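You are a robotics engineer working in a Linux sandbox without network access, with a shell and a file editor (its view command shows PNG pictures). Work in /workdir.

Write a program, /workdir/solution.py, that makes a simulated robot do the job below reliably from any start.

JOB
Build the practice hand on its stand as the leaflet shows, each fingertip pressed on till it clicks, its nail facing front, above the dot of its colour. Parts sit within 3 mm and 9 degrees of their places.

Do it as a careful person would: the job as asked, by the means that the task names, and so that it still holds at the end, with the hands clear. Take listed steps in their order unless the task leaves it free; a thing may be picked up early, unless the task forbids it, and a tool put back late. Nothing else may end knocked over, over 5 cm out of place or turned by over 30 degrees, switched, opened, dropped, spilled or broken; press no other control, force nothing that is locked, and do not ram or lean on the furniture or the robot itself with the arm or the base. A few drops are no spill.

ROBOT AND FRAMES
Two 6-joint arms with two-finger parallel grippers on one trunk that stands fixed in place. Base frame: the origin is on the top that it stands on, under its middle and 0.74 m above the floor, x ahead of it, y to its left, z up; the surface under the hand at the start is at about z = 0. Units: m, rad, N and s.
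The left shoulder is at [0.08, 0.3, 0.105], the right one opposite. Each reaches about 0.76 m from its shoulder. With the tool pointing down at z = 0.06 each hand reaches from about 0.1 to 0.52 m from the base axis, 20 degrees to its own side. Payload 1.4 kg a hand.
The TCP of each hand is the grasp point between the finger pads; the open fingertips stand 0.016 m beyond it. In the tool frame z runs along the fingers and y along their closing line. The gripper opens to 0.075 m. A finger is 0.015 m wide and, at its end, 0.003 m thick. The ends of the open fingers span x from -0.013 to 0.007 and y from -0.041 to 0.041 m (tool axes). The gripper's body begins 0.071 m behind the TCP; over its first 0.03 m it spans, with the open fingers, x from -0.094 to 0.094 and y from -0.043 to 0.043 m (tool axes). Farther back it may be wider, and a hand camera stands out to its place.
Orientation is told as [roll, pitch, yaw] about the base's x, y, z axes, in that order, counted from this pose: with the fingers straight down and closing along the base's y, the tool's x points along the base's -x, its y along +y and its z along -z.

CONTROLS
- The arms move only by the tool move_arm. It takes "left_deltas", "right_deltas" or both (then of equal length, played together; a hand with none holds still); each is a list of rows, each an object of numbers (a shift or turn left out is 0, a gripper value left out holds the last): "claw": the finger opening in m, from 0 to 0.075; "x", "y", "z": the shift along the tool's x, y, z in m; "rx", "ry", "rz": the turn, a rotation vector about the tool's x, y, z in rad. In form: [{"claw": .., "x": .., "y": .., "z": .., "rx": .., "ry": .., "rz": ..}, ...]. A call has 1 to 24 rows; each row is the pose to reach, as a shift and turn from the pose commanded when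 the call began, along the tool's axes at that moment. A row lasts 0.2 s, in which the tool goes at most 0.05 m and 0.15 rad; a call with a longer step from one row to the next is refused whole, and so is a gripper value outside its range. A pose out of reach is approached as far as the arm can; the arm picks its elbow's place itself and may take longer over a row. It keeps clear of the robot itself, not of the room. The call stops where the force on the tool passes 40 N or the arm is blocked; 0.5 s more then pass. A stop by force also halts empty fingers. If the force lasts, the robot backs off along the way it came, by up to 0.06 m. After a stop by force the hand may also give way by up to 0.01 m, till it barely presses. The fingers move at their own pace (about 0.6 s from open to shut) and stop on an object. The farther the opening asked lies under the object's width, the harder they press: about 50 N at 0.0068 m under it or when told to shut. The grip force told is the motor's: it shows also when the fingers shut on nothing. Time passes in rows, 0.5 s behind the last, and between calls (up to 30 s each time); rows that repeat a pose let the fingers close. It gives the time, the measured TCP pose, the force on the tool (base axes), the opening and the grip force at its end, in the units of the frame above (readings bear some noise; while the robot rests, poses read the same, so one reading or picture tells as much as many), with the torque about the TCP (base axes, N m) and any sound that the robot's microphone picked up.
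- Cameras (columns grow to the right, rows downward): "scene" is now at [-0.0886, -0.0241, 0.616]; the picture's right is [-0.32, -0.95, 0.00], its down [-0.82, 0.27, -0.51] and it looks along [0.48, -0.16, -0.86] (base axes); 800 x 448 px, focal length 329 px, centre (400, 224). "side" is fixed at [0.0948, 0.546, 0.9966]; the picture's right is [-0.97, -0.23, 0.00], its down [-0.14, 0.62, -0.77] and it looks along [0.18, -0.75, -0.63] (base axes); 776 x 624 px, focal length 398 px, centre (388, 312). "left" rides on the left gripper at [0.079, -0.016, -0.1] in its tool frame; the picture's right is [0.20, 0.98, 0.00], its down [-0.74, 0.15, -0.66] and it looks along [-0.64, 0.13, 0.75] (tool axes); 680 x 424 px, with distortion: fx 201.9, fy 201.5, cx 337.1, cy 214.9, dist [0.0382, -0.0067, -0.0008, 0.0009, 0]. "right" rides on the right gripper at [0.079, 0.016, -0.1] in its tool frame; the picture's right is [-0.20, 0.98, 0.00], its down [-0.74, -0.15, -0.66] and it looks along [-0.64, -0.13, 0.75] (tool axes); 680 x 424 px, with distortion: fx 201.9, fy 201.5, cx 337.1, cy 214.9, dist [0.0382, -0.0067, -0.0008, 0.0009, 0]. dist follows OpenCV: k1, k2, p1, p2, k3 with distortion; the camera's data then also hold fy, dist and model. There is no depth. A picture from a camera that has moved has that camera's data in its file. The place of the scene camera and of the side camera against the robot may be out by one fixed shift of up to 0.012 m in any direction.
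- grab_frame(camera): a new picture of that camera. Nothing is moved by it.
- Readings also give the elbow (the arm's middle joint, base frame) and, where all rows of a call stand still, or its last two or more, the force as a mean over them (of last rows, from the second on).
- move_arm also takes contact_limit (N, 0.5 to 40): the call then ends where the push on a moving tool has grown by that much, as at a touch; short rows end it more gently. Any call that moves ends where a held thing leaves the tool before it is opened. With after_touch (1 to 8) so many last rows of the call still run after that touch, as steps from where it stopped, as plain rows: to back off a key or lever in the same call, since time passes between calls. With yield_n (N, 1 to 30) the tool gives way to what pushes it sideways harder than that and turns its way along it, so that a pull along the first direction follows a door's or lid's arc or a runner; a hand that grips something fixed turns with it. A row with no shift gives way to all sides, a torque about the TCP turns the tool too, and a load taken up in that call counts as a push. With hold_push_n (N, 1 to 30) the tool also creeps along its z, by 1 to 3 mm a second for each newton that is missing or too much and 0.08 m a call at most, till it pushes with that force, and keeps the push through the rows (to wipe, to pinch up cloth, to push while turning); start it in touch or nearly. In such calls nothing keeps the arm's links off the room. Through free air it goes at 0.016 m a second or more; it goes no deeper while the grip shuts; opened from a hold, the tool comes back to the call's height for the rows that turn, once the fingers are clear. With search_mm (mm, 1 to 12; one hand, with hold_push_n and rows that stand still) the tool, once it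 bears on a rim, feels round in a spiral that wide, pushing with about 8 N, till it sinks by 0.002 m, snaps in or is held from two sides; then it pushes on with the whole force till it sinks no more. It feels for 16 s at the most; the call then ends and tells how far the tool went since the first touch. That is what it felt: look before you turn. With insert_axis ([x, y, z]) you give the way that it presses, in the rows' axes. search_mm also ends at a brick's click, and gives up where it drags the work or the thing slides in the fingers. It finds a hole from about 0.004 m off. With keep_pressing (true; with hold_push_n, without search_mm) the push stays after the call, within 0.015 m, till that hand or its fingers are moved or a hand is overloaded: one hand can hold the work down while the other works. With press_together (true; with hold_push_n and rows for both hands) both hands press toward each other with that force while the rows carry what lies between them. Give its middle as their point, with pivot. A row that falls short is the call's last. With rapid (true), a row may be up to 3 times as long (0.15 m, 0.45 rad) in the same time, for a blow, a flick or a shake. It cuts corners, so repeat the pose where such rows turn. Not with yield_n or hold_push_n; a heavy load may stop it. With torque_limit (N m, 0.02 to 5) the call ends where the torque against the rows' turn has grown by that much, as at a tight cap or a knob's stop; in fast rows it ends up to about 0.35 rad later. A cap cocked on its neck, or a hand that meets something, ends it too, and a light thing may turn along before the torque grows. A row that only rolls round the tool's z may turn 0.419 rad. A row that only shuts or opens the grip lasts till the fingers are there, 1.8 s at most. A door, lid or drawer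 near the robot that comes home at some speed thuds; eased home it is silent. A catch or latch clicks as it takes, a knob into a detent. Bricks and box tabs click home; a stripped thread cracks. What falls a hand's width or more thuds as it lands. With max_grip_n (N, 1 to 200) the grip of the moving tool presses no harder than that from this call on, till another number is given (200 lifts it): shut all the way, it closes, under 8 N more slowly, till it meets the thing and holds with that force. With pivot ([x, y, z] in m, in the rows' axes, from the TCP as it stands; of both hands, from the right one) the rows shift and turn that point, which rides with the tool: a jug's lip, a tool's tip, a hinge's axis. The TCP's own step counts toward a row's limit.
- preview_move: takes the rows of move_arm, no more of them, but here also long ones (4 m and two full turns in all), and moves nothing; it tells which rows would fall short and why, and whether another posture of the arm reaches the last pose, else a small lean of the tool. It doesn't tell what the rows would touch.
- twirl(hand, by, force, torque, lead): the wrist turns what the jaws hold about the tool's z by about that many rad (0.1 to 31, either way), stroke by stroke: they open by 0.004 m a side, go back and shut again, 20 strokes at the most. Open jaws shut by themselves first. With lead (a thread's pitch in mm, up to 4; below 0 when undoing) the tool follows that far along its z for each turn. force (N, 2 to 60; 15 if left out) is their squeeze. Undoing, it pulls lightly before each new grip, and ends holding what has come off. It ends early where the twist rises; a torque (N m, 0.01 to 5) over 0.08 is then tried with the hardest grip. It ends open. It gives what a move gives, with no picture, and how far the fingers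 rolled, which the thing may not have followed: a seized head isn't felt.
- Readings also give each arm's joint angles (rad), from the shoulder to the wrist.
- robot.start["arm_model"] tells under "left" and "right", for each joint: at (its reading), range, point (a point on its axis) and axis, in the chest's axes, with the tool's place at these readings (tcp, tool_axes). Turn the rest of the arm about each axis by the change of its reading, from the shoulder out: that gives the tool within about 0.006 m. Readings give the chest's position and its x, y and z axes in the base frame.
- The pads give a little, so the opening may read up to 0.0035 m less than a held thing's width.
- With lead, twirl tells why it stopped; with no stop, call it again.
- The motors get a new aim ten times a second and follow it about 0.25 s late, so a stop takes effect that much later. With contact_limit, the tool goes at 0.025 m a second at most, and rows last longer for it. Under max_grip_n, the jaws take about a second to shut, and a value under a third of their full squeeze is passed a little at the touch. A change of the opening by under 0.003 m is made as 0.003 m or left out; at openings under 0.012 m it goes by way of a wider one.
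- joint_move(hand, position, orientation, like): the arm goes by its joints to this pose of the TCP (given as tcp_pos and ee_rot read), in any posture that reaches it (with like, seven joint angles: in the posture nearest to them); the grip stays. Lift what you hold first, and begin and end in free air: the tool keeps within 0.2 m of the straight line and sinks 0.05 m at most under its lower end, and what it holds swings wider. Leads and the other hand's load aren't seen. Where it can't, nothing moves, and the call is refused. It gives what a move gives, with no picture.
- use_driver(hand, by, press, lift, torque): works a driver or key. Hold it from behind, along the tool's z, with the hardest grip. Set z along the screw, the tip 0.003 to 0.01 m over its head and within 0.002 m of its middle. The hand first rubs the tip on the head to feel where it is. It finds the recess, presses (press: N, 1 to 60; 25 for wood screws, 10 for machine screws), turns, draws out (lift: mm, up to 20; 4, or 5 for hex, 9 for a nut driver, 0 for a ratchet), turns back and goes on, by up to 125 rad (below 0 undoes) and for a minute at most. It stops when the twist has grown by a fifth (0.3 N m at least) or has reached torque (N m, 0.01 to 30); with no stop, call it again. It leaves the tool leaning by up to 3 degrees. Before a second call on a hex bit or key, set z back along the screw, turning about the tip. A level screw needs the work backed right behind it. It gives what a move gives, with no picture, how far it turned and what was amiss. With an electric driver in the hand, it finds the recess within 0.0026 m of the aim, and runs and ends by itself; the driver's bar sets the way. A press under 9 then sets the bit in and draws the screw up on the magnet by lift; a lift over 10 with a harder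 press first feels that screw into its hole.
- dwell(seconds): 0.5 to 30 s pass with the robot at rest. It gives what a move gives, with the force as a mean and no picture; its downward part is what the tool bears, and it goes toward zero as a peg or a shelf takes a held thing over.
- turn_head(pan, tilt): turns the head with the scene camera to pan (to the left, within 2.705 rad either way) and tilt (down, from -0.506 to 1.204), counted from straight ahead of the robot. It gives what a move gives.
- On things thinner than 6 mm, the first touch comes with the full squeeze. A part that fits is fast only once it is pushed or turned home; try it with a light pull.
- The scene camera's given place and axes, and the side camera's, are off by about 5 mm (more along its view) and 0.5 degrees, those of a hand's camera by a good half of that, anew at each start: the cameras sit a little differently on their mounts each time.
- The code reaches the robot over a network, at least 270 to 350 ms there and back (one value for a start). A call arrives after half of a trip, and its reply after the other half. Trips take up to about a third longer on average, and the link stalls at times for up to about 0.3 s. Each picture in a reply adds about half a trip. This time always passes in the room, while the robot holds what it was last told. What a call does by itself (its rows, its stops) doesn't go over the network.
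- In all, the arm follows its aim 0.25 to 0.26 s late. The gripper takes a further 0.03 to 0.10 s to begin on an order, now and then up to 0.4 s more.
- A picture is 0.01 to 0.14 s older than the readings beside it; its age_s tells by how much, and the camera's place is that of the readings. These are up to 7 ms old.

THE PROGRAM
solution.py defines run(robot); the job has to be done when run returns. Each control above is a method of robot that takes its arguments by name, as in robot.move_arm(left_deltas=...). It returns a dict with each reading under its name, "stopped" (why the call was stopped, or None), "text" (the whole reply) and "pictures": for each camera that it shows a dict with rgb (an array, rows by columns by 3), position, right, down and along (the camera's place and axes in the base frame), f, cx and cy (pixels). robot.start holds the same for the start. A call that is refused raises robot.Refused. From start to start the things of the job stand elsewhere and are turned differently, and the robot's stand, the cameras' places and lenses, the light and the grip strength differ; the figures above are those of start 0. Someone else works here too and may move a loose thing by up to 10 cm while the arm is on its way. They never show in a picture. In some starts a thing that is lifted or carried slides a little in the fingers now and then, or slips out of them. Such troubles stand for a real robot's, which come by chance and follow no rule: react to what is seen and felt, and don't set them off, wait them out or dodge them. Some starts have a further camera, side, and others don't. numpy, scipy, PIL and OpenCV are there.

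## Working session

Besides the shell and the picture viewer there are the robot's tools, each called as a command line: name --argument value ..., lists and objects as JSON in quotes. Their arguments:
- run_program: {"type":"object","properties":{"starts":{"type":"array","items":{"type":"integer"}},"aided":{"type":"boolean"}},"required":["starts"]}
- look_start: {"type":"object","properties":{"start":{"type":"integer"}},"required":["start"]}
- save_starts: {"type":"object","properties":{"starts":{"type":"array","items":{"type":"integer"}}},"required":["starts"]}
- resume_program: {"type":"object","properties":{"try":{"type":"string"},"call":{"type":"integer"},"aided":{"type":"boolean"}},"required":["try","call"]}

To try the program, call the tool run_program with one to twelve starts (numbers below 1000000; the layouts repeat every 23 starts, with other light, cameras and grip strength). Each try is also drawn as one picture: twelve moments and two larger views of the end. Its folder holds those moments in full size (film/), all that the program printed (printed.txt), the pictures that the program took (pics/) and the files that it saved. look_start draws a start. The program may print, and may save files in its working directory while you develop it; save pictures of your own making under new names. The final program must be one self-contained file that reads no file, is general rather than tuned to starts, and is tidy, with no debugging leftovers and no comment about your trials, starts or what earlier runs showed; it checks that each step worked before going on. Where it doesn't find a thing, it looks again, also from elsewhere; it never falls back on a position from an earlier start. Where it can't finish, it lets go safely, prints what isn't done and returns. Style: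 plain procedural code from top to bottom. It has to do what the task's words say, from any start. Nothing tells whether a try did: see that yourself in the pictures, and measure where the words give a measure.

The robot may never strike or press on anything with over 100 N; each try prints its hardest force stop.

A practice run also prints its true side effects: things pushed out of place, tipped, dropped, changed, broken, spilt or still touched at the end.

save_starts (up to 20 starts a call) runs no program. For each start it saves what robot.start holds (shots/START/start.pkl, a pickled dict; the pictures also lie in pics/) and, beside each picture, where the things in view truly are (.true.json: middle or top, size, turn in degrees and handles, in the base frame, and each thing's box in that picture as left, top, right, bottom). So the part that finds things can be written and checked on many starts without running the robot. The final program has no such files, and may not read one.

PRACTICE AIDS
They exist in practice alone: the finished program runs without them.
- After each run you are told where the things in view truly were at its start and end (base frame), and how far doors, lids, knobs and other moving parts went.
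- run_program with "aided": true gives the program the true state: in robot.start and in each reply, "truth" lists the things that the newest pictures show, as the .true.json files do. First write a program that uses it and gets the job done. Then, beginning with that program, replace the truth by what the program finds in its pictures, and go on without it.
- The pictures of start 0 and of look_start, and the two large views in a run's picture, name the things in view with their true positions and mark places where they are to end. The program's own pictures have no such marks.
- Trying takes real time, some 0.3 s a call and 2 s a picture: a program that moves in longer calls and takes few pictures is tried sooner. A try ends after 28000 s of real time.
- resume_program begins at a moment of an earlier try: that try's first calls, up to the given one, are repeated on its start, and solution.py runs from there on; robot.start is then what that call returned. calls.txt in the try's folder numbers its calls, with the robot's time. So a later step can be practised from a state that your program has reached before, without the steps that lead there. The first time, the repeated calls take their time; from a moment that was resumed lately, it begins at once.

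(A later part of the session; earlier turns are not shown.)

```bash
cd /workdir && cat src/e_shapes.py src/f_track.py
```

```text
# ---------------------------------------------------------------- the things of the job (mm)
# A part's origin lies where it rests on its seat; z is up, -y its front, +x the thumb's side.
# A loft is a stack of rounded rectangles, each given as: z, half length, half width, corner radius, x, y.

FINGERS = {'thumb': (30, 10.75), 'index finger': (50, 9.0), 'long finger': (62, 9.0), 'ring finger': (50, 9.0), 'little finger': (34, 8.0)}
TIPS = {'red tip': (RED, 9.6), 'pink tip': (PINK, 8.1), 'yellow tip': (YELLOW, 8.1), 'teal tip': (TEAL, 8.1), 'blue tip': (BLUE, 7.67)}
PLATES = {'leaflet': 24, 'stand': 24, 'finger holder': 16, 'palm holder': 20}
HOLDERS = ('finger holder', 'palm holder')
SOCKETS = dict(zip(FINGERS, [(61, 0, 50), (33, 0, 82), (11, 0, 82), (-11, 0, 82), (-33, 0, 82)]))
FINGER_GIRTH = [(0, 0.94), (0.1, 0.975), (0.33, 0.942), (0.58, 0.985), (0.85, 0.9), (1, 0.862)]
OVAL = 0.947
TIP_GIRTH = [(0, 0.978), (6, 0.995), (12, 0.993), (18, 0.935), (23, 0.765), (25.5, 0.52), (26.9, 0.11)]
NAIL = [(9, 3.0, -7.9, 0.55), (11, 5.95, -7.75, 1.9), (18, 7.05, -7.7, 3.05), (26, 6.65, -7.3, 2.65), (32, 4.95, -7.0, 1.25), (35, 2.5, -6.7, 0.2), (36, 0.8, -6.8, 0.2)]
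WRIST = [(0, 28.8, 19.65), (1.5, 29.9, 20.45), (10.6, 29.15, 19.8), (22.2, 27.8, 18.85), (32.7, 27.6, 17.8), (42, 27.9, 17.0)]
PALM = [(0, 27.6, 16.9, 0), (5.7, 29.6, 16.75, 0.1), (19.2, 35.5, 16.4, 1.6), (40.4, 41.05, 15.6, 0), (61.7, 45.05, 14.9, 0), (79.8, 45.9, 12.9, 0.1), (82, 43.3, 10.7, 0)]
THUMB_BALL = [(8, 9.4, 9.4, 26.0), (17.3, 17.05, 14.9, 33.9), (32, 17.8, 14.0, 51.2), (42.2, 14.8, 12.6, 57.8), (50, 11.1, 10.9, 61.0)]
# Pegs: half length, half width, height; the holes for them are a little wider, and both are chamfered.
WRIST_TENON, PALM_TENON, PEG, STUD = (14.95, 9.95, -16), (13.9, 6.95, -20), (5.15, 4.0, -14), (3.85, 2.9, 9)
HOLE_PLAY, HOLE_CHAMFER, PEG_CHAMFER = 0.33, 1.0, 0.7
# A jaw's cross sections: z, x of its back and front edge, thickness at the back and at the front.
JAW = np.array([(-66, -94, 7, 14, 26), (-49, -94, 6, 12, 26.5), (-36, -65, 6, 9, 20), (-27, -50, 6, 7, 15.5), (-9, -27, 6, 4.5, 6.5), (16, -6.5, 5, 2.8, 2.8)])

# Each part's place in the finished hand, in the leaflet's order: what it sits on, and where.
SEATS = {'wrist': ('stand', shift(0, 8 * MM, 0)), 'palm': ('wrist', shift(0, 0, 42 * MM)),
         **{name: ('palm', shift(*np.array(at) * MM)) for name, at in SOCKETS.items()},
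         **{tip: (finger, shift(0, 0, FINGERS[finger][0] * MM)) for tip, finger in zip(TIPS, FINGERS)}}
# Where the parts are kept, unless they have been left lying about.
STORES = {'wrist': ('palm holder', shift(0, -55 * MM, 0)), 'palm': ('palm holder', shift(-12.6 * MM, 50 * MM, 4 * MM)),
          **{name: ('finger holder', shift(x * MM, 50 * MM, 2 * MM)) for name, x in zip(FINGERS, (-39, 78, 39, -78, 0))},
          **{name: ('finger holder', shift(x * MM, -50 * MM, 0)) for name, x in zip(TIPS, (0, 39, -78, 78, -39))}}


def loft(rows, x=0.0, y=0.0, z=0.0):
    return np.array([(*row, 0, 0)[:6] for row in rows], float) + [z, 0, 0, 0, x, y]


def oblong(z, a, b, x=0.0, y=0.0):
    return ring(z, a, b, 0.3, x, y, n=1)


def peg_of(name):
    return STUD if name in TIPS else PEG if name in FINGERS else PALM_TENON if name == 'palm' else WRIST_TENON


def alike(name, T):
    """The poses in which a part looks and fits as it does at T."""
    return [T] if name in TIPS or name == 'palm' else [T, T @ spin(EZ, np.pi)]


def peg(size, z=0.0):
    a, b, height = size
    c = np.sign(height) * PEG_CHAMFER
    return STEEL, loft(sorted([(0, a, b, 1.0), (height - c, a, b, 1.0), (height, a - abs(c), b - abs(c), 0.4)]), z=z)


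def hole(size, around, x, y, z):
    play = 2 * HOLE_PLAY if around == GREY else HOLE_PLAY
    a, b, facing = size[0] + play, size[1] + play, 1 if size[2] < 0 else -1
    return [(HOLE, around, oblong(z - facing * HOLE_CHAMFER, a, b, x, y)[::facing], 1),
            (HOLE, around, oblong(z, a + HOLE_CHAMFER, b + HOLE_CHAMFER, x, y)[::facing], -1)]


def built(lofts, marks=(), extra=(), facets=6):
    pieces = [(colour, np.vstack([ring(*row, n=facets if row[3] > 2 else 2) for row in rows[k:k + 2]]))
              for colour, rows in lofts if colour is not None for k in range(len(rows) - 1)]
    shape = solid(pieces + list(extra), marks)
    shape['lofts'] = [rows * MM for _, rows in lofts]
    for key, points in (('hull', shape['bulk']), ('coloured', np.vstack([points for colour, points in pieces + list(extra) if colour != STEEL]))):
        shape[key] = points[ConvexHull(points).vertices]
    shape['blur'] = np.diag(np.r_[[0.12 * MM] * 3, [0.15 * MM / shape['radius']] * 3] ** 2)
    return shape


def stand_shape():
    marks = hole(WRIST_TENON, PURPLE, 0, 8, 0) + [(WHITE, PURPLE, oblong(0, 71.1, 12.1, 0, -36), 0)]
    marks += [(colour, WHITE, ring(0, 8.5, 8.5, 8.5, x, -36), 0) for (colour, _), (x, _, _) in zip(TIPS.values(), SOCKETS.values())]
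    return built([(PURPLE, loft([(-22, 75, 55, 12.2), (-1, 75, 55, 12.2), (0, 74, 54, 11.2)]))], marks)


def on_leaflet(points):
    """Points of the sheet (x, height) on its leaning board; its drawing of the stand's dots lies where the stand has them."""
    return np.c_[points[:, 0], 0.528 * points[:, 1] - 0.040, points[:, 1]]


def leaflet_shape():
    marks = [(colour, WHITE, on_leaflet(ring(0, 8, 7, 7, x, 7)), 0) for (colour, _), x in zip(TIPS.values(), (57, 32, 12, -8.5, -29))]
    marks += [(PURPLE, WHITE, on_leaflet(ring(0, 68.5, 44.5, 9, 1.5, 37.5)), 0)]
    shape = built([(WHITE, loft([(-24, 210, 97, 1, -123, 44.4), (241, 210, 3, 1, -123, 90.4)]))], marks)
    return dict(shape, blur=np.diag(doubt(2, 1) ** 2))


def holder_shape(name):
    kept = {part: T[:2, 3] / MM for part, (on, T) in STORES.items() if on == name}
    pins = [(GREY, loft([(0, 2.6, 1.8, 0.5), (7, 2.6, 1.8, 0.5)], *at)) for part, at in kept.items() if part in TIPS]
    holes = [mark for part, at in kept.items() if part not in TIPS for mark in hole(peg_of(part), GREY, *at, 0)]
    return built([(GREY, loft([(0.8 - PLATES[name], 100, 120, 10), (0, 100, 120, 10)]))] + pins, holes)


def wrist_shape():
    return built([(SKIN, loft([(z, a, b, b * 0.999) for z, a, b in WRIST])), peg(WRIST_TENON)], hole(PALM_TENON, SKIN, 0, 0, 42))


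def palm_shape():
    lofts = [(SKIN, loft([(z, a, b, b * 0.985, x) for z, a, b, x in rows])) for rows in (PALM, THUMB_BALL)]
    return built(lofts + [peg(PALM_TENON)], [mark for at in SOCKETS.values() for mark in hole(PEG, SKIN, *at)])


def finger_shape(length, girth):
    body = loft([(t * length, girth * s, girth * s * OVAL, girth * s * OVAL) for t, s in FINGER_GIRTH])
    return built([(SKIN, body), peg(PEG), peg(STUD, length)], facets=5)


def tip_shape(colour, girth):
    body = loft([(z, 8 * s, 8 * s * OVAL, 8 * s * OVAL) for z, s in TIP_GIRTH]) * np.r_[1, [girth / 8] * 5]
    t = np.array([-1, -1, -0.67, -0.33, 0, 0.33, 0.67, 1, 1])
    back = np.r_[0.6, np.zeros(7), 0.6]
    nail = np.vstack([np.c_[t * w * girth / 8, (y + curl * t * t + back) * girth / 8, z + 0 * t] for z, w, y, curl in NAIL]) * MM
    nail_room = loft([(z, w, 0.45 * w, 0.45 * w, 0, y + 0.45 * w) for z, w, y, _ in NAIL]) * np.r_[1, [girth / 8] * 5]
    return built([(SKIN, body), (None, nail_room)], hole(STUD, SKIN, 0, 0, 0), [(colour, nail)], facets=5)


def jaw_shape(side):
    rims = [np.array([(back, 0, z), (front, 0, z), (back, thin, z), (front, thick, z)]) * [MM, side * MM, MM] for z, back, front, thin, thick in JAW]
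    return solid([(DARK, np.vstack(rims[k:k + 2])) for k in range(len(rims) - 1)])


SHAPES = {'leaflet': leaflet_shape(), 'stand': stand_shape(), 'finger holder': holder_shape('finger holder'), 'palm holder': holder_shape('palm holder'),
          'wrist': wrist_shape(), 'palm': palm_shape(), **{name: finger_shape(*size) for name, size in FINGERS.items()},
          **{name: tip_shape(*look) for name, look in TIPS.items()}}
JAWS = {side: jaw_shape(side) for side in (-1, 1)}
GRIPPER = solid([(DARK, np.array([(x, y, z) for x in (-94, 9) for y in (-65, 65) for z in (-61, -200)]) * MM)])


# ---------------------------------------------------------------- what is known, and how well

OFFSETS, FOOTING, MOUNTING, DRIFT = (slice(k, k + 6) for k in range(0, 24, 6))
ARM_DOUBT = np.array([12, 6, 10, 25, 28, 36, 6, 3, 2, 3, 3, 0, 2.5, 1.5, 4, 3, 3, 3, 0.8, 0.7, 0.7, 1.5, 1.5, 1.5]) * 0.001
EDGE_BIAS = 0.25
IN_SOCKET = doubt(0.3, 1.5, tilt=0.9, height=0.25)


def new_job(robot):
    job = dict(robot=robot, arms={}, things={}, room=[], clutter=np.zeros((1, 1), np.float32), random=np.random.default_rng(0), clicks=0,
               placed=set(), done=set(), surveys=0, tried=[])
    for k, hand in enumerate(HANDS):
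        job['arms'][hand] = dict(at=slice(24 * k, 24 * k + 24), fix=np.zeros(24), way=np.zeros(6), lag=np.array([-PLAY, PLAY]),
                                 effort=np.zeros(6), aim=None, aim_known=False, last_look=None, tints=[], holds=None, refused=[])
    for k, name in enumerate(SHAPES):
        job['things'][name] = dict(at=slice(48 + 6 * k, 54 + 6 * k), on=None, pose=None)
    job['cov'] = np.diag(np.r_[ARM_DOUBT, ARM_DOUBT, np.zeros(6 * len(SHAPES))] ** 2)
    note(job, robot.start)
    return job


def note(job, reading):
    job['reading'] = reading
    job['clicks'] += any(line.startswith('heard') and ('snap' in line or 'click' in line) for line in reading['text'].split('\n'))
    for hand, arm in job['arms'].items():
        arm['read'] = backward(FOOT[hand], read_tool(reading, hand))
        arm['sag'] = sag(arm['read'], arm['effort'])
        arm['gap'] = reading[hand + '_finger_gap']


def foot_of(job, hand):
    return nudged(FOOT[hand], FOOT_LEAN + job['arms'][hand]['fix'][FOOTING])


def misreading(arm):
    return arm['fix'][OFFSETS] + arm['fix'][DRIFT]


def joints_of(job, hand):
    """The angles at which the links truly stand."""
    arm = job['arms'][hand]
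    return arm['read'] + arm['sag'] - BACKLASH * arm['way'] + misreading(arm)


def mount_of(job, hand):
    return nudged(MOUNT[hand], job['arms'][hand]['fix'][MOUNTING])


def where(job, name):
    """The pose of a thing or a tool in the base frame."""
    if name is None:
        return np.eye(4)
    if name in HANDS:
        return forward(foot_of(job, name), joints_of(job, name))
    return where(job, job['things'][name]['on']) @ job['things'][name]['pose']


def camera_of(job, hand):
    return where(job, hand) @ mount_of(job, hand)


def slopes_of(job, name, T):
    """How pose T, which rides on a thing or a tool, is nudged by each of the unknowns."""
    slopes = np.zeros((6, len(job['cov'])))
    if name in HANDS:
        foot, own = foot_of(job, name), slopes[:, job['arms'][name]['at']]
        own[:, OFFSETS] = own[:, DRIFT] = joint_slopes(foot, joints_of(job, name), T)
        own[:, FOOTING] = swing(foot, T)
    elif name is not None:
        slopes = slopes_of(job, job['things'][name]['on'], T)
        slopes[:, job['things'][name]['at']] = swing(where(job, name), T)
    return slopes


def slopes_in_camera(job, hand, name):
    T = where(job, name)
    slopes = slopes_of(job, name, T) - slopes_of(job, hand, T)
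    slopes[:, job['arms'][hand]['at']][:, MOUNTING] -= swing(camera_of(job, hand), T)
    return slopes


def put(job, name, on, T, spread):
    """Take a thing to be at T on another one (None: in the base frame), whatever was known of it before."""
    thing = job['things'][name]
    thing.update(on=on, pose=T, seat=T, play=spread)
    job['cov'][thing['at']] = job['cov'][:, thing['at']] = 0
    loosen(job, name, spread)


def forget(job, name):
    put(job, name, None, None, np.zeros(6))


def loosen(job, name, spread):
    at = job['things'][name]['at']
    job['cov'][at, at] += np.diag(spread ** 2)


def fade(job, at, kept, spread):
    """Keep only a share of what is known of some unknowns; the rest of their spread comes anew."""
    job['cov'][at] *= kept
    job['cov'][:, at] *= kept
    job['cov'][at, at] += np.diag((1 - kept ** 2) * spread ** 2)


def shake(job, name, kept=0.8):
    """A touch may have moved a part within the play of its socket, and also all that it stands on."""
    while name in SEATS and job['things'][name]['seat'] is not None:
        thing = job['things'][name]
        thing['pose'] = nudged(thing['seat'], kept * offset(thing['seat'], thing['pose']))
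        fade(job, thing['at'], kept, thing['play'])
        name = thing['on']
    if name in PLATES:
        loosen(job, name, doubt(0.3, 0.2, 0, 0))


def hand_over(job, name, on):
    """From now on the thing rides on another one, or on a tool; it stays where it is."""
    thing, T = job['things'][name], where(job, name)
    change = np.eye(len(job['cov']))
    change[thing['at']] = slopes_of(job, name, T) - slopes_of(job, on, T)
    job['cov'] = change @ job['cov'] @ change.T
    thing.update(on=on, pose=inverse(where(job, on)) @ T, seat=None)


def known(job):
    return [name for name, thing in job['things'].items() if thing['pose'] is not None]


def snapshot(job):
    return {hand: job['arms'][hand]['fix'] for hand in HANDS}, {name: job['things'][name]['pose'] for name in known(job)}


def restore(job, saved, change):
    for hand, fix in saved[0].items():
        job['arms'][hand]['fix'] = fix + change[job['arms'][hand]['at']]
    for name, T in saved[1].items():
        job['things'][name]['pose'] = nudged(T, change[job['things'][name]['at']])


def scene_in_camera(job, hand):
    """The known things, then the hand's own gripper, each with its pose in the camera's frame."""
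    tool = inverse(mount_of(job, hand))
    world = tool @ inverse(where(job, hand))
    jaws = [(JAWS[side], tool @ shift(0, side * job['arms'][hand]['gap'] / 2, 0)) for side in (-1, 1)]
    return [(SHAPES[name], world @ where(job, name)) for name in known(job)] + jaws + [(GRIPPER, tool)]


def nearest_steps(line, expected, width):
    """Of each outline point's colour steps the one that suits best near the expected place, and its weight."""
    weight = line['suit'] * np.exp(-0.5 * ((line['steps'] - expected[:, None]) / width) ** 2)
    best = weight.argmax(1)[:, None]
    return np.take_along_axis(line['steps'], best, 1)[:, 0], np.take_along_axis(weight, best, 1)[:, 0]


def trace(view, placed, k, width):
    """The outline of placed shape k with the colour steps found near it; None if too little of it shows."""
    shape, T = placed[k]
    size = shape['radius'] / max(norm(carry(T, shape['centre'])), 0.05) * view['f'][0]
    line = outline(view, placed, k, np.clip(size / 14, 1.2, 5) * (1.5 if width > 2 else 1))
    if len(line['uv']) < 8:
        return None
    line['steps'], line['suit'] = edge_profiles(view, line, int(2 * width + 2))
    line['slopes'] = pixel_slopes(view, T, line)
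    return line


def backing(view, placed, k):
    """How many points of a placed shape's outline a view shows, and how many of them it bears out."""
    line = trace(view, placed, k, 1.2)
    return (0, 0) if line is None else (len(line['uv']), nearest_steps(line, np.zeros(len(line['uv'])), 1.2)[1].sum())


def share_of(counts):
    return counts[..., 1] / (counts[..., 0] + 10)


def fit_round(job, view, slopes, widths, change):
    """One round of matching outlines to a picture: the new change of the unknowns, its gain and the outlines."""
    placed, order = scene_in_camera(job, view['hand']), known(job)
    lines = {name: trace(view, placed, order.index(name), width) for name, width in widths.items()}
    lines = {name: line for name, line in lines.items() if line is not None}
    if not lines:
        return change, 0 * job['cov'], lines
    A = np.vstack([slopes[name] for name in lines])
    spread, better = job['cov'] @ A.T, change
    for _ in range(3):
        firmness, pull = np.zeros((len(A), len(A))), np.zeros(len(A))
        for k, (name, line) in enumerate(lines.items()):
            J, at = line['slopes'], slice(6 * k, 6 * k + 6)
            step, weight = nearest_steps(line, J @ slopes[name] @ (better - change), widths[name])
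            line['weight'], line['support'] = weight, weight.mean()
            weight = weight * ramp(weight.mean(), 0.12, 0.3) / widths[name] ** 2
            unbiased = weight[:, None] * (J - weight @ J / (weight.sum() + EDGE_BIAS ** -2))
            H = unbiased.T @ J
            blur = np.linalg.inv(np.eye(6) + H @ SHAPES[name]['blur'])
            firmness[at, at], pull[at] = blur @ H, blur @ unbiased.T @ step
        gain = spread @ np.linalg.inv(np.eye(len(A)) + firmness @ A @ spread)
        better = gain @ (pull + firmness @ A @ change)
    return better, gain @ firmness @ spread.T, lines


def fit_view(job, view, names=None, tries=1):
    """Correct what is known by the outlines in a picture, and note in the view what support they found."""
    hand, order = view['hand'], known(job)
    placed, slopes, spreads = scene_in_camera(job, hand), {}, {}
    for name in order if names is None else names:
        shape, T = placed[order.index(name)]
        points = carry(T, shape['bulk'][::5])
        if norm(points).min() < 0.6 and (in_picture(view, pixels(view, points)) & (points[:, 2] > 0.02)).any():
            slopes[name] = slopes_in_camera(job, hand, name)
            spread = np.sqrt(np.diag(slopes[name] @ job['cov'] @ slopes[name].T))
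            spreads[name] = norm([spread[:3].max(), spread[3:5].max() * shape['radius'], 0.0008]) / max(norm(points).mean(), 0.08) * view['f'][0]
    saved, results = snapshot(job), []
    rounds = int(np.clip(2.5 + 2 * np.log(max([1, *spreads.values()])), 2, 7))
    for attempt in range(tries):
        change = job['random'].multivariate_normal(np.zeros(len(job['cov'])), job['cov'] * (attempt > 0), method='eigh', check_valid='ignore')
        for k in range(rounds):
            restore(job, saved, change)
            widths = {name: np.clip(1.2 + 1.3 * spread, 0.8, 12) ** (1 - k / (rounds - 1)) * 0.8 ** (k / (rounds - 1)) for name, spread in spreads.items()}
            change, gained, lines = fit_round(job, view, slopes, widths, change)
        results.append((sum(line['weight'].sum() for line in lines.values()), change, gained, lines))
    _, change, gained, lines = max(results, key=lambda result: result[0])
    restore(job, saved, change)
    job['cov'] = job['cov'] - (gained + gained.T) / 2
    view.update(lines=lines, camera=camera_of(job, hand))


def correct(job, slopes, error, noise):
    """Correct what is known by one measurement."""
    gain = job['cov'] @ slopes.T @ np.linalg.inv(slopes @ job['cov'] @ slopes.T + noise)
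    restore(job, snapshot(job), gain @ error)
    gained = gain @ slopes @ job['cov']
    job['cov'] = job['cov'] - (gained + gained.T) / 2


def stance(job, hand):
    return {key: job['arms'][hand][key] for key in ('read', 'sag', 'way', 'gap')}


def take_shot(job, hand):
    """A picture of a hand's camera, taken with the arm at rest, and how the arm stood."""
    for _ in range(3):
        picture = job['robot'].grab_frame(camera=hand)['pictures'][hand]
        if norm(offset(read_tool(job['reading'], hand) @ MOUNT[hand], camera_as_told(picture))[3:]) < 0.006:
            break
        note(job, job['robot'].dwell(seconds=0.5))
    job['arms'][hand]['tints'].append(table_tint(picture))
    return dict(hand=hand, picture=picture, stance=stance(job, hand))


def drift(job):
    """What the readings were last off by holds the less, the farther the arms have gone since."""
    for arm in job['arms'].values():
        kept = np.exp(-0.05 - norm(arm['read'] - arm['last_look']) / 0.4) if arm['last_look'] is not None else 0
        fade(job, slice(arm['at'].start + DRIFT.start, arm['at'].stop), kept, ARM_DOUBT[DRIFT])
        arm.update(fix=np.r_[arm['fix'][:DRIFT.start], kept * arm['fix'][DRIFT]], last_look=arm['read'])


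def view_of(job, shot):
    drift(job)
    hand = shot['hand']
    return dict(prepare(shot['picture'], np.median(job['arms'][hand]['tints'], 0)), hand=hand, shot=shot, camera=camera_of(job, hand))


def revisit(job, shots):
    """Go through earlier pictures, each with its arm as it stood then."""
    now = {hand: stance(job, hand) for hand in HANDS}
    try:
        for shot in shots:
            job['arms'][shot['hand']].update(shot['stance'])
            yield view_of(job, shot)
    finally:
        for hand in HANDS:
            job['arms'][hand].update(now[hand])


def look(job, hand, names=None, tries=1):
    view = view_of(job, take_shot(job, hand))
    fit_view(job, view, names, tries)
    return view


def support(view, name):
    """The share of a thing's outline that a view bore out; 1 if too little of it shows to tell."""
    line = view['lines'].get(name)
    return 1.0 if line is None or len(line['uv']) < 25 else line['weight'].mean()


def fork_of(job):
    return dict(job, **deepcopy({key: job[key] for key in ('arms', 'things', 'cov')}))


def try_guesses(job, shots, guesses, spread, colour=None):
    """Fit each guess (name, what it rides on, pose) to the pictures; gives the shares of outline borne out, and the poses."""
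    forks = [fork_of(job) for _ in guesses]
    for fork, guess in zip(forks, guesses):
        put(fork, *guess, spread)
    for _ in range(2):
        counts = np.zeros((len(forks), 2))
        for view in revisit(job, shots):
            for fork, (name, _, _), count in zip(forks, guesses, counts):
                fork['arms'][view['hand']].update(stance(job, view['hand']))
                drift(fork)
                fit_view(fork, view, [name])
                for line in view['lines'].values():
                    weight = line['weight'] if colour is None else line['weight'][line['inner'] == colour]
                    count += len(weight), weight.sum()
    return share_of(counts), [fork['things'][name]['pose'] for fork, (name, _, _) in zip(forks, guesses)]


def find_roll(job, shots, name):
    """A finger is nearly round, so its turn about itself is told by its steel ends alone."""
    thing, angles = job['things'][name], np.arange(-90, 90, 6) * DEG
    shares, _ = try_guesses(job, shots, [(name, thing['on'], thing['pose'] @ spin(EZ, angle)) for angle in angles], doubt(1, 0.2, tilt=2), STEEL)
    shares = ndimage.gaussian_filter1d(shares, 1.2, mode='wrap')
    peak = np.angle(np.exp(2j * angles) @ np.maximum(shares - 0.6 * shares.max() - 0.4 * shares.min(), 0) ** 2) / 2
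    thing['pose'] = thing['pose'] @ spin(EZ, peak)


def stir(job, name, frame, spread):
    """Let a thing have moved, by a spread that is given in the axes of a frame."""
    at, change = job['things'][name]['at'], swing(frame, where(job, name)) * spread
    job['cov'][at, at] += change @ change.T


def search_near(job, view, name, frame, spread):
    """See whether a picture bears a thing out clearly better a little way from where it is taken to be."""
    fork, trial = fork_of(job), dict(view)
    stir(fork, name, frame, spread)
    fit_view(fork, trial, [name], 14)
    if name in trial['lines'] and len(trial['lines'][name]['uv']) > 25:
        before, after = (np.array([len(each['lines'][name]['uv']), each['lines'][name]['weight'].sum()]) for each in (view, trial))
        if share_of(after) > 1.12 * share_of(before) + 1.1 / np.sqrt(after[0]):
            job['things'][name]['pose'] = fork['things'][name]['pose']
            stir(job, name, frame, spread / 3)
            return True
    return False
```

```bash
cd /workdir && cat src/j_find.py src/j_spots.py
```

```text
# ---------------------------------------------------------------- finding things

SURVEYS = {hand: [np.array([swivel * SIDE[hand], -0.1, 1.3, 1.5, 0.55 * side * SIDE[hand], -1.95 * side * SIDE[hand]])
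                  for swivel, side in ((1.3, 1), (0.6, 1), (-0.1, 1), (-0.75, 1), (-0.5, -1), (0.4, -1))] for hand in HANDS}


def rise(job, hand):
    """Lift the tool straight up, to above everything on the table."""
    now, q = where(job, hand), joints_of(job, hand)
    across = turn(EZ * q[0])[:, 1]
    height = np.linspace(0, max(0.34 - now[2, 3], 0), 12)[1:]
    follow(job, hand, backward(foot_of(job, hand), np.array([pose(turn(-across * 3.6 * h) @ now[:3, :3], now[:3, 3] + h * EZ) for h in height])))


def swing_to(job, hand, goal):
    """Go from one high posture to another, with the jaws kept up on the way."""
    path = between(joints_of(job, hand), goal, 0.04)[1:]
    path[:-1, 3] = np.minimum(path[:-1, 3], 1.1 + 0.25 * abs(path[:-1, 5]))
    follow(job, hand, path)


def viewpoint(job, hand, target, distance, side):
    """Joint angles that show the target to the hand's camera from about that side (a unit vector); None if there are none."""
    random, count = job['random'], 1200
    back = unit(side + random.normal(0, 0.15, (count, 3)))
    ray = unit(np.c_[random.uniform(-0.5, 0.5, count), random.uniform(-0.55, 0, count), np.ones(count)])

    def axes(z, other):
        x = unit(np.cross(other, z))
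        return np.stack([x, np.cross(z, x), z], -1)

    cameras = np.tile(np.eye(4), (count, 1, 1))
    cameras[:, :3, :3] = axes(-back, random.normal(size=(count, 3))) @ axes(ray, EY).transpose(0, 2, 1)
    cameras[:, :3, 3] = target + distance * back
    q = backward(foot_of(job, hand), cameras @ inverse(mount_of(job, hand)))
    room = room_for(job, hand, q, carried_balls(job, hand, job['arms'][hand]['gap']), surroundings(job, hand))
    cost = 2 * norm(back - side) + norm((q - joints_of(job, hand)) * JOINT_REACH) + 0.5 * norm(ray - unit(EZ - 0.25 * EY))
    return q[np.where(room > FREE, cost, np.inf).argmin()] if (room > FREE).any() else None


# ---------------------------------------------------------------- finding parts that lie about

def unexplained(job, view):
    """How much each pixel looks like a part that is not known yet; nan where a known thing could look the same."""
    add_known(job, view)
    nails = np.max([view['like'][colour] for colour, _ in TIPS.values()], 0) * ~grown(view['colour'] == PURPLE, 3)
    masked = grown(np.isin(view['colour'], (WHITE, *HUES)), 3) | (view['free'] == 0)
    return np.where(masked, np.float32('nan'), np.maximum(view['like'][SKIN], nails))


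def find_spots(job, shots):
    """Lumps within reach at which the pictures agree on a part's colours, the surest first."""
    grid = np.array([level_grid((0.3, 0), 0.9, 0.005, z)[:, 90:280] for z in (0.012, 0.028, 0.045, 0.065)])
    votes = np.zeros((2,) + grid.shape[:-1], np.float32)
    for view in revisit(job, shots):
        image = unexplained(job, view)
        seen = seen_at(view, grid, np.where(np.isnan(image), image, cv2.dilate(np.nan_to_num(image), np.ones((3, 3), np.uint8))))
        weight = ramp(norm(grid - view['camera'][:3, 3]), 0.9, 0.5) * ~np.isnan(seen)
        votes += [weight * np.nan_to_num(seen), weight]
    reached = np.min([norm(grid - FOOT[hand][:3, 3]) for hand in HANDS], 0) < 0.72
    share, spots = reached * votes[0] / (votes[1] + 1), []
    while share.max() > 0.45:
        at = np.unravel_index(share.argmax(), share.shape)
        labels = ndimage.label(share > 0.8 * share[at], np.ones((3, 3, 3)))[0]
        lump = grid[labels == labels[at]]
        middle = lump.mean(0)
        spots.append(dict(middle=middle, radius=np.clip(norm(lump - middle).max(), 0.02, 0.08), share=share[at]))
        share[norm((grid - middle)[..., :2]) < spots[-1]['radius'] + 0.02] = 0
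    return spots


def tangent_planes(view, image, spot):
    """Planes through the camera (outward normal, offset, weight) that touch the blob which a view shows at a spot."""
    local = carry(inverse(view['camera']), spot['middle'])
    uv, reach = pixels(view, local), spot['radius'] / max(local[2], 0.05) * view['f'][0]
    labels, count = ndimage.label(grown(np.nan_to_num(image) > 0.4, 1))
    v, u = np.nonzero(np.nan_to_num(image) > 0.4)
    votes = np.bincount(labels[v, u], norm(np.c_[u, v] - uv) < 0.8 * reach, count + 1)
    blob = np.c_[u, v][votes[labels[v, u]] > max(0.2 * votes.max(), 6)]
    if not len(blob):
        return np.zeros((0, 5))
    angles = np.arange(0, 360, 22.5) * DEG
    ways = np.c_[np.cos(angles), np.sin(angles)]
    touch = blob[(blob @ ways.T).argmax(0)]
    rays = rays_at(view, touch + 0.5 * ways)
    normals = unit(np.c_[ways, -(ways * rays[:, :2]).sum(1)]) @ view['camera'][:3, :3].T
    free = ~grown(np.isnan(image), 2)[touch[:, 1], touch[:, 0]]
    return np.c_[normals, normals @ view['camera'][:3, 3], np.full(len(ways), 1 / (0.0008 + 0.005 * norm(local)))][free]


def touching_poses(name, planes, ground, turns):
    """For each turn of a part, the place at which it best touches the planes and the ground, and the misfit."""
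    coloured, whole = (SHAPES[name][key].astype(np.float32) for key in ('coloured', 'hull'))
    normals, weights = np.vstack([planes[:, :3], -EZ]), np.r_[planes[:, 4], 1 / 0.001]
    reach = [(normal @ turns).astype(np.float32) @ points.T for normal, points in zip(normals, [coloured] * len(planes) + [whole])]
    left, weight = np.r_[planes[:, 3], -ground] - np.array([each.max(1) for each in reach]).T, np.ones((len(turns), 1))
    for _ in range(3):
        weighted = (weight * weights ** 2)[..., None] * normals
        places = np.linalg.solve(weighted.transpose(0, 2, 1) @ normals + np.eye(3), weighted.transpose(0, 2, 1) @ left[..., None])[..., 0]
        errors = (left - places @ normals.T) * weights
        weight = 1 / (1 + errors ** 2 / 4)
    return places, np.log1p(errors ** 2 / 4).mean(1)


def guesses_for(job, name, planes, ground):
    """The different poses in which a part fits best between the planes, as (misfit, name, pose)."""
    random = job['random']
    turns = Rotation.from_quat(random.normal(size=(5000, 4))).as_matrix()
    for spread in (0.12, 0.04):
        best = turns[touching_poses(name, planes, ground, turns)[1].argsort()[:300]]
        turns = np.vstack([best, np.repeat(best, 9, 0) @ Rotation.from_rotvec(random.normal(0, spread, (2700, 3))).as_matrix()])
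    places, misfits = touching_poses(name, planes, ground, turns)
    guesses = []
    while len(guesses) < 12 and np.isfinite(misfits.min()):
        k = misfits.argmin()
        guesses.append((misfits[k], name, pose(turns[k], places[k])))
        for T in alike(name, guesses[-1][2]):
            misfits[np.einsum('nij,ij->n', turns, T[:3, :3]) > 1 + 2 * np.cos(28 * DEG)] = np.inf
    return guesses


def close_shots(job, target, sides, least=0.12):
    """Pictures of a target from these sides, by the hand that gets nearest."""
    def nearest(hand, side):
        tried = ((distance, viewpoint(job, hand, target, distance, side)) for distance in least + np.array([0, 0.03, 0.06, 0.1, 0.15, 0.21, 0.28]))
        return next((each for each in tried if each[1] is not None), (1, None))

    ways = {hand: [nearest(hand, side) for side in sides(unit((FOOT[hand][:3, 3] - target) * [1, 1, 0]))] for hand in HANDS}
    hand, shots = min(HANDS, key=lambda hand: sum(distance for distance, _ in ways[hand])), []
    for _, q in ways[hand]:
        if q is not None and attempt(travel, job, hand, q):
            shots.append(take_shot(job, hand))
    return shots


def settle(job, name):
    """A loose part rests on the ground, and is plumb if it stands."""
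    rows = slice(2, 5 if is_upright(name, where(job, name)) else 3)
    loosen(job, name, doubt(0, 0, tilt=6) * (rows.stop == 5))
    for _ in range(2):
        T = where(job, name)
        error = np.r_[0, 0, -height_of(job, name, T), np.cross(T[:3, 2], EZ)]
        correct(job, slopes_of(job, name, shift(*T[:3, 3]))[rows], error[rows], np.diag(doubt(0.5, 0.6)[rows] ** 2))


def identify(job, spot, shots):
    """Find out which of the missing parts lies at a spot, and how."""
    planes = [np.zeros((0, 5))]
    for view in revisit(job, shots):
        fit_view(job, view, tries=3)
        planes.append(tangent_planes(view, unexplained(job, view), spot))
    planes = np.vstack(planes)
    if len(planes) < 20:
        return None
    guesses = [each for name in missing(job) for each in guesses_for(job, name, planes, ground_at(job, spot['middle']))]
    guesses.sort(key=lambda each: each[0])
    guesses = [(name, None, T) for misfit, name, T in guesses[:24] if misfit < 1.5 * guesses[0][0] + 0.1]
    shares, poses = try_guesses(job, shots, guesses, doubt(2.5, 9))
    if shares.max() < 0.42:
        return None
    name = guesses[shares.argmax()][0]
    put(job, name, None, poses[shares.argmax()], doubt(2, 3))
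    if is_upright(name, where(job, name)):
        settle(job, name)
    return name


def missing(job):
    return [name for name in SEATS if name not in known(job)]


def find_loose(job, shots):
    """Have a close look at each lump of the parts' colours, till no part is missing."""
    seen, guard = [], [post(*where(job, 'stand')[:2, 3], 0, 0.25, 0.07)] * bool(job['tried'])
    while missing(job) and len(seen) < 10:
        spots = find_spots(job, shots)
        job['room'] = guard + [post(*spot['middle'][:2], 0, 0.04 + spot['radius'], spot['radius']) for spot in spots if spot['share'] > 0.6]
        fresh = [spot for spot in spots if all(norm(spot['middle'] - place) > 0.015 for place in seen)]
        if not fresh:
            break
        seen.append(fresh[0]['middle'])
        close = close_shots(job, seen[-1], lambda home: [EZ] + [unit(EZ + turn(EZ * angle) @ home) for angle in (1.2, 0, -1.2)])
        name = identify(job, fresh[0], close)
        if name in FINGERS:
            T = where(job, name)
            ends = [unit(end * T[:3, 2] + 0.45 * EZ) for end in (1, -1) if end * T[2, 2] > -0.5]
            find_roll(job, close + close_shots(job, T[:3, 3], lambda _: ends), name)
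    job['room'] = job['room'][len(guard):] * bool(missing(job))


def map_clutter(job, shots):
    """Map how high the dark and the strongly coloured things reach that are no part of the job."""
    levels = np.array([0.025, 0.05, 0.08, 0.11, 0.14, 0.18])
    grid = np.array([level_grid((0, 0), 50 * CELL, CELL, z) for z in levels])
    votes = np.zeros((2,) + grid.shape[:-1])
    for view in revisit(job, shots):
        add_known(job, view)
        foreign = ((view['like'][WHITE] < -4.5) | (view['depth'] > 0.4)) & (view['like'][SKIN] < 0.2)
        seen = seen_at(view, grid, (foreign & (view['colour'] < 0)).astype(np.float32))
        votes += [seen > 0.5, seen <= 0.5]
    robot = [norm((grid - foot[:3, 3])[..., :2]) for foot in (np.eye(4), *FOOT.values())]
    filled = np.cumprod((votes[0] > 1) & (votes[1] < 0.3 * votes[0]) & (np.min(robot, 0) > 0.13), 0)
    job['clutter'] = (filled * levels[:, None, None]).max(0).astype(np.float32)
    for drop in (0.01, 0.04, 0.08):
        job['clutter'] = np.maximum(job['clutter'], cv2.dilate(job['clutter'], np.ones((3, 3), np.uint8)) - drop)
```

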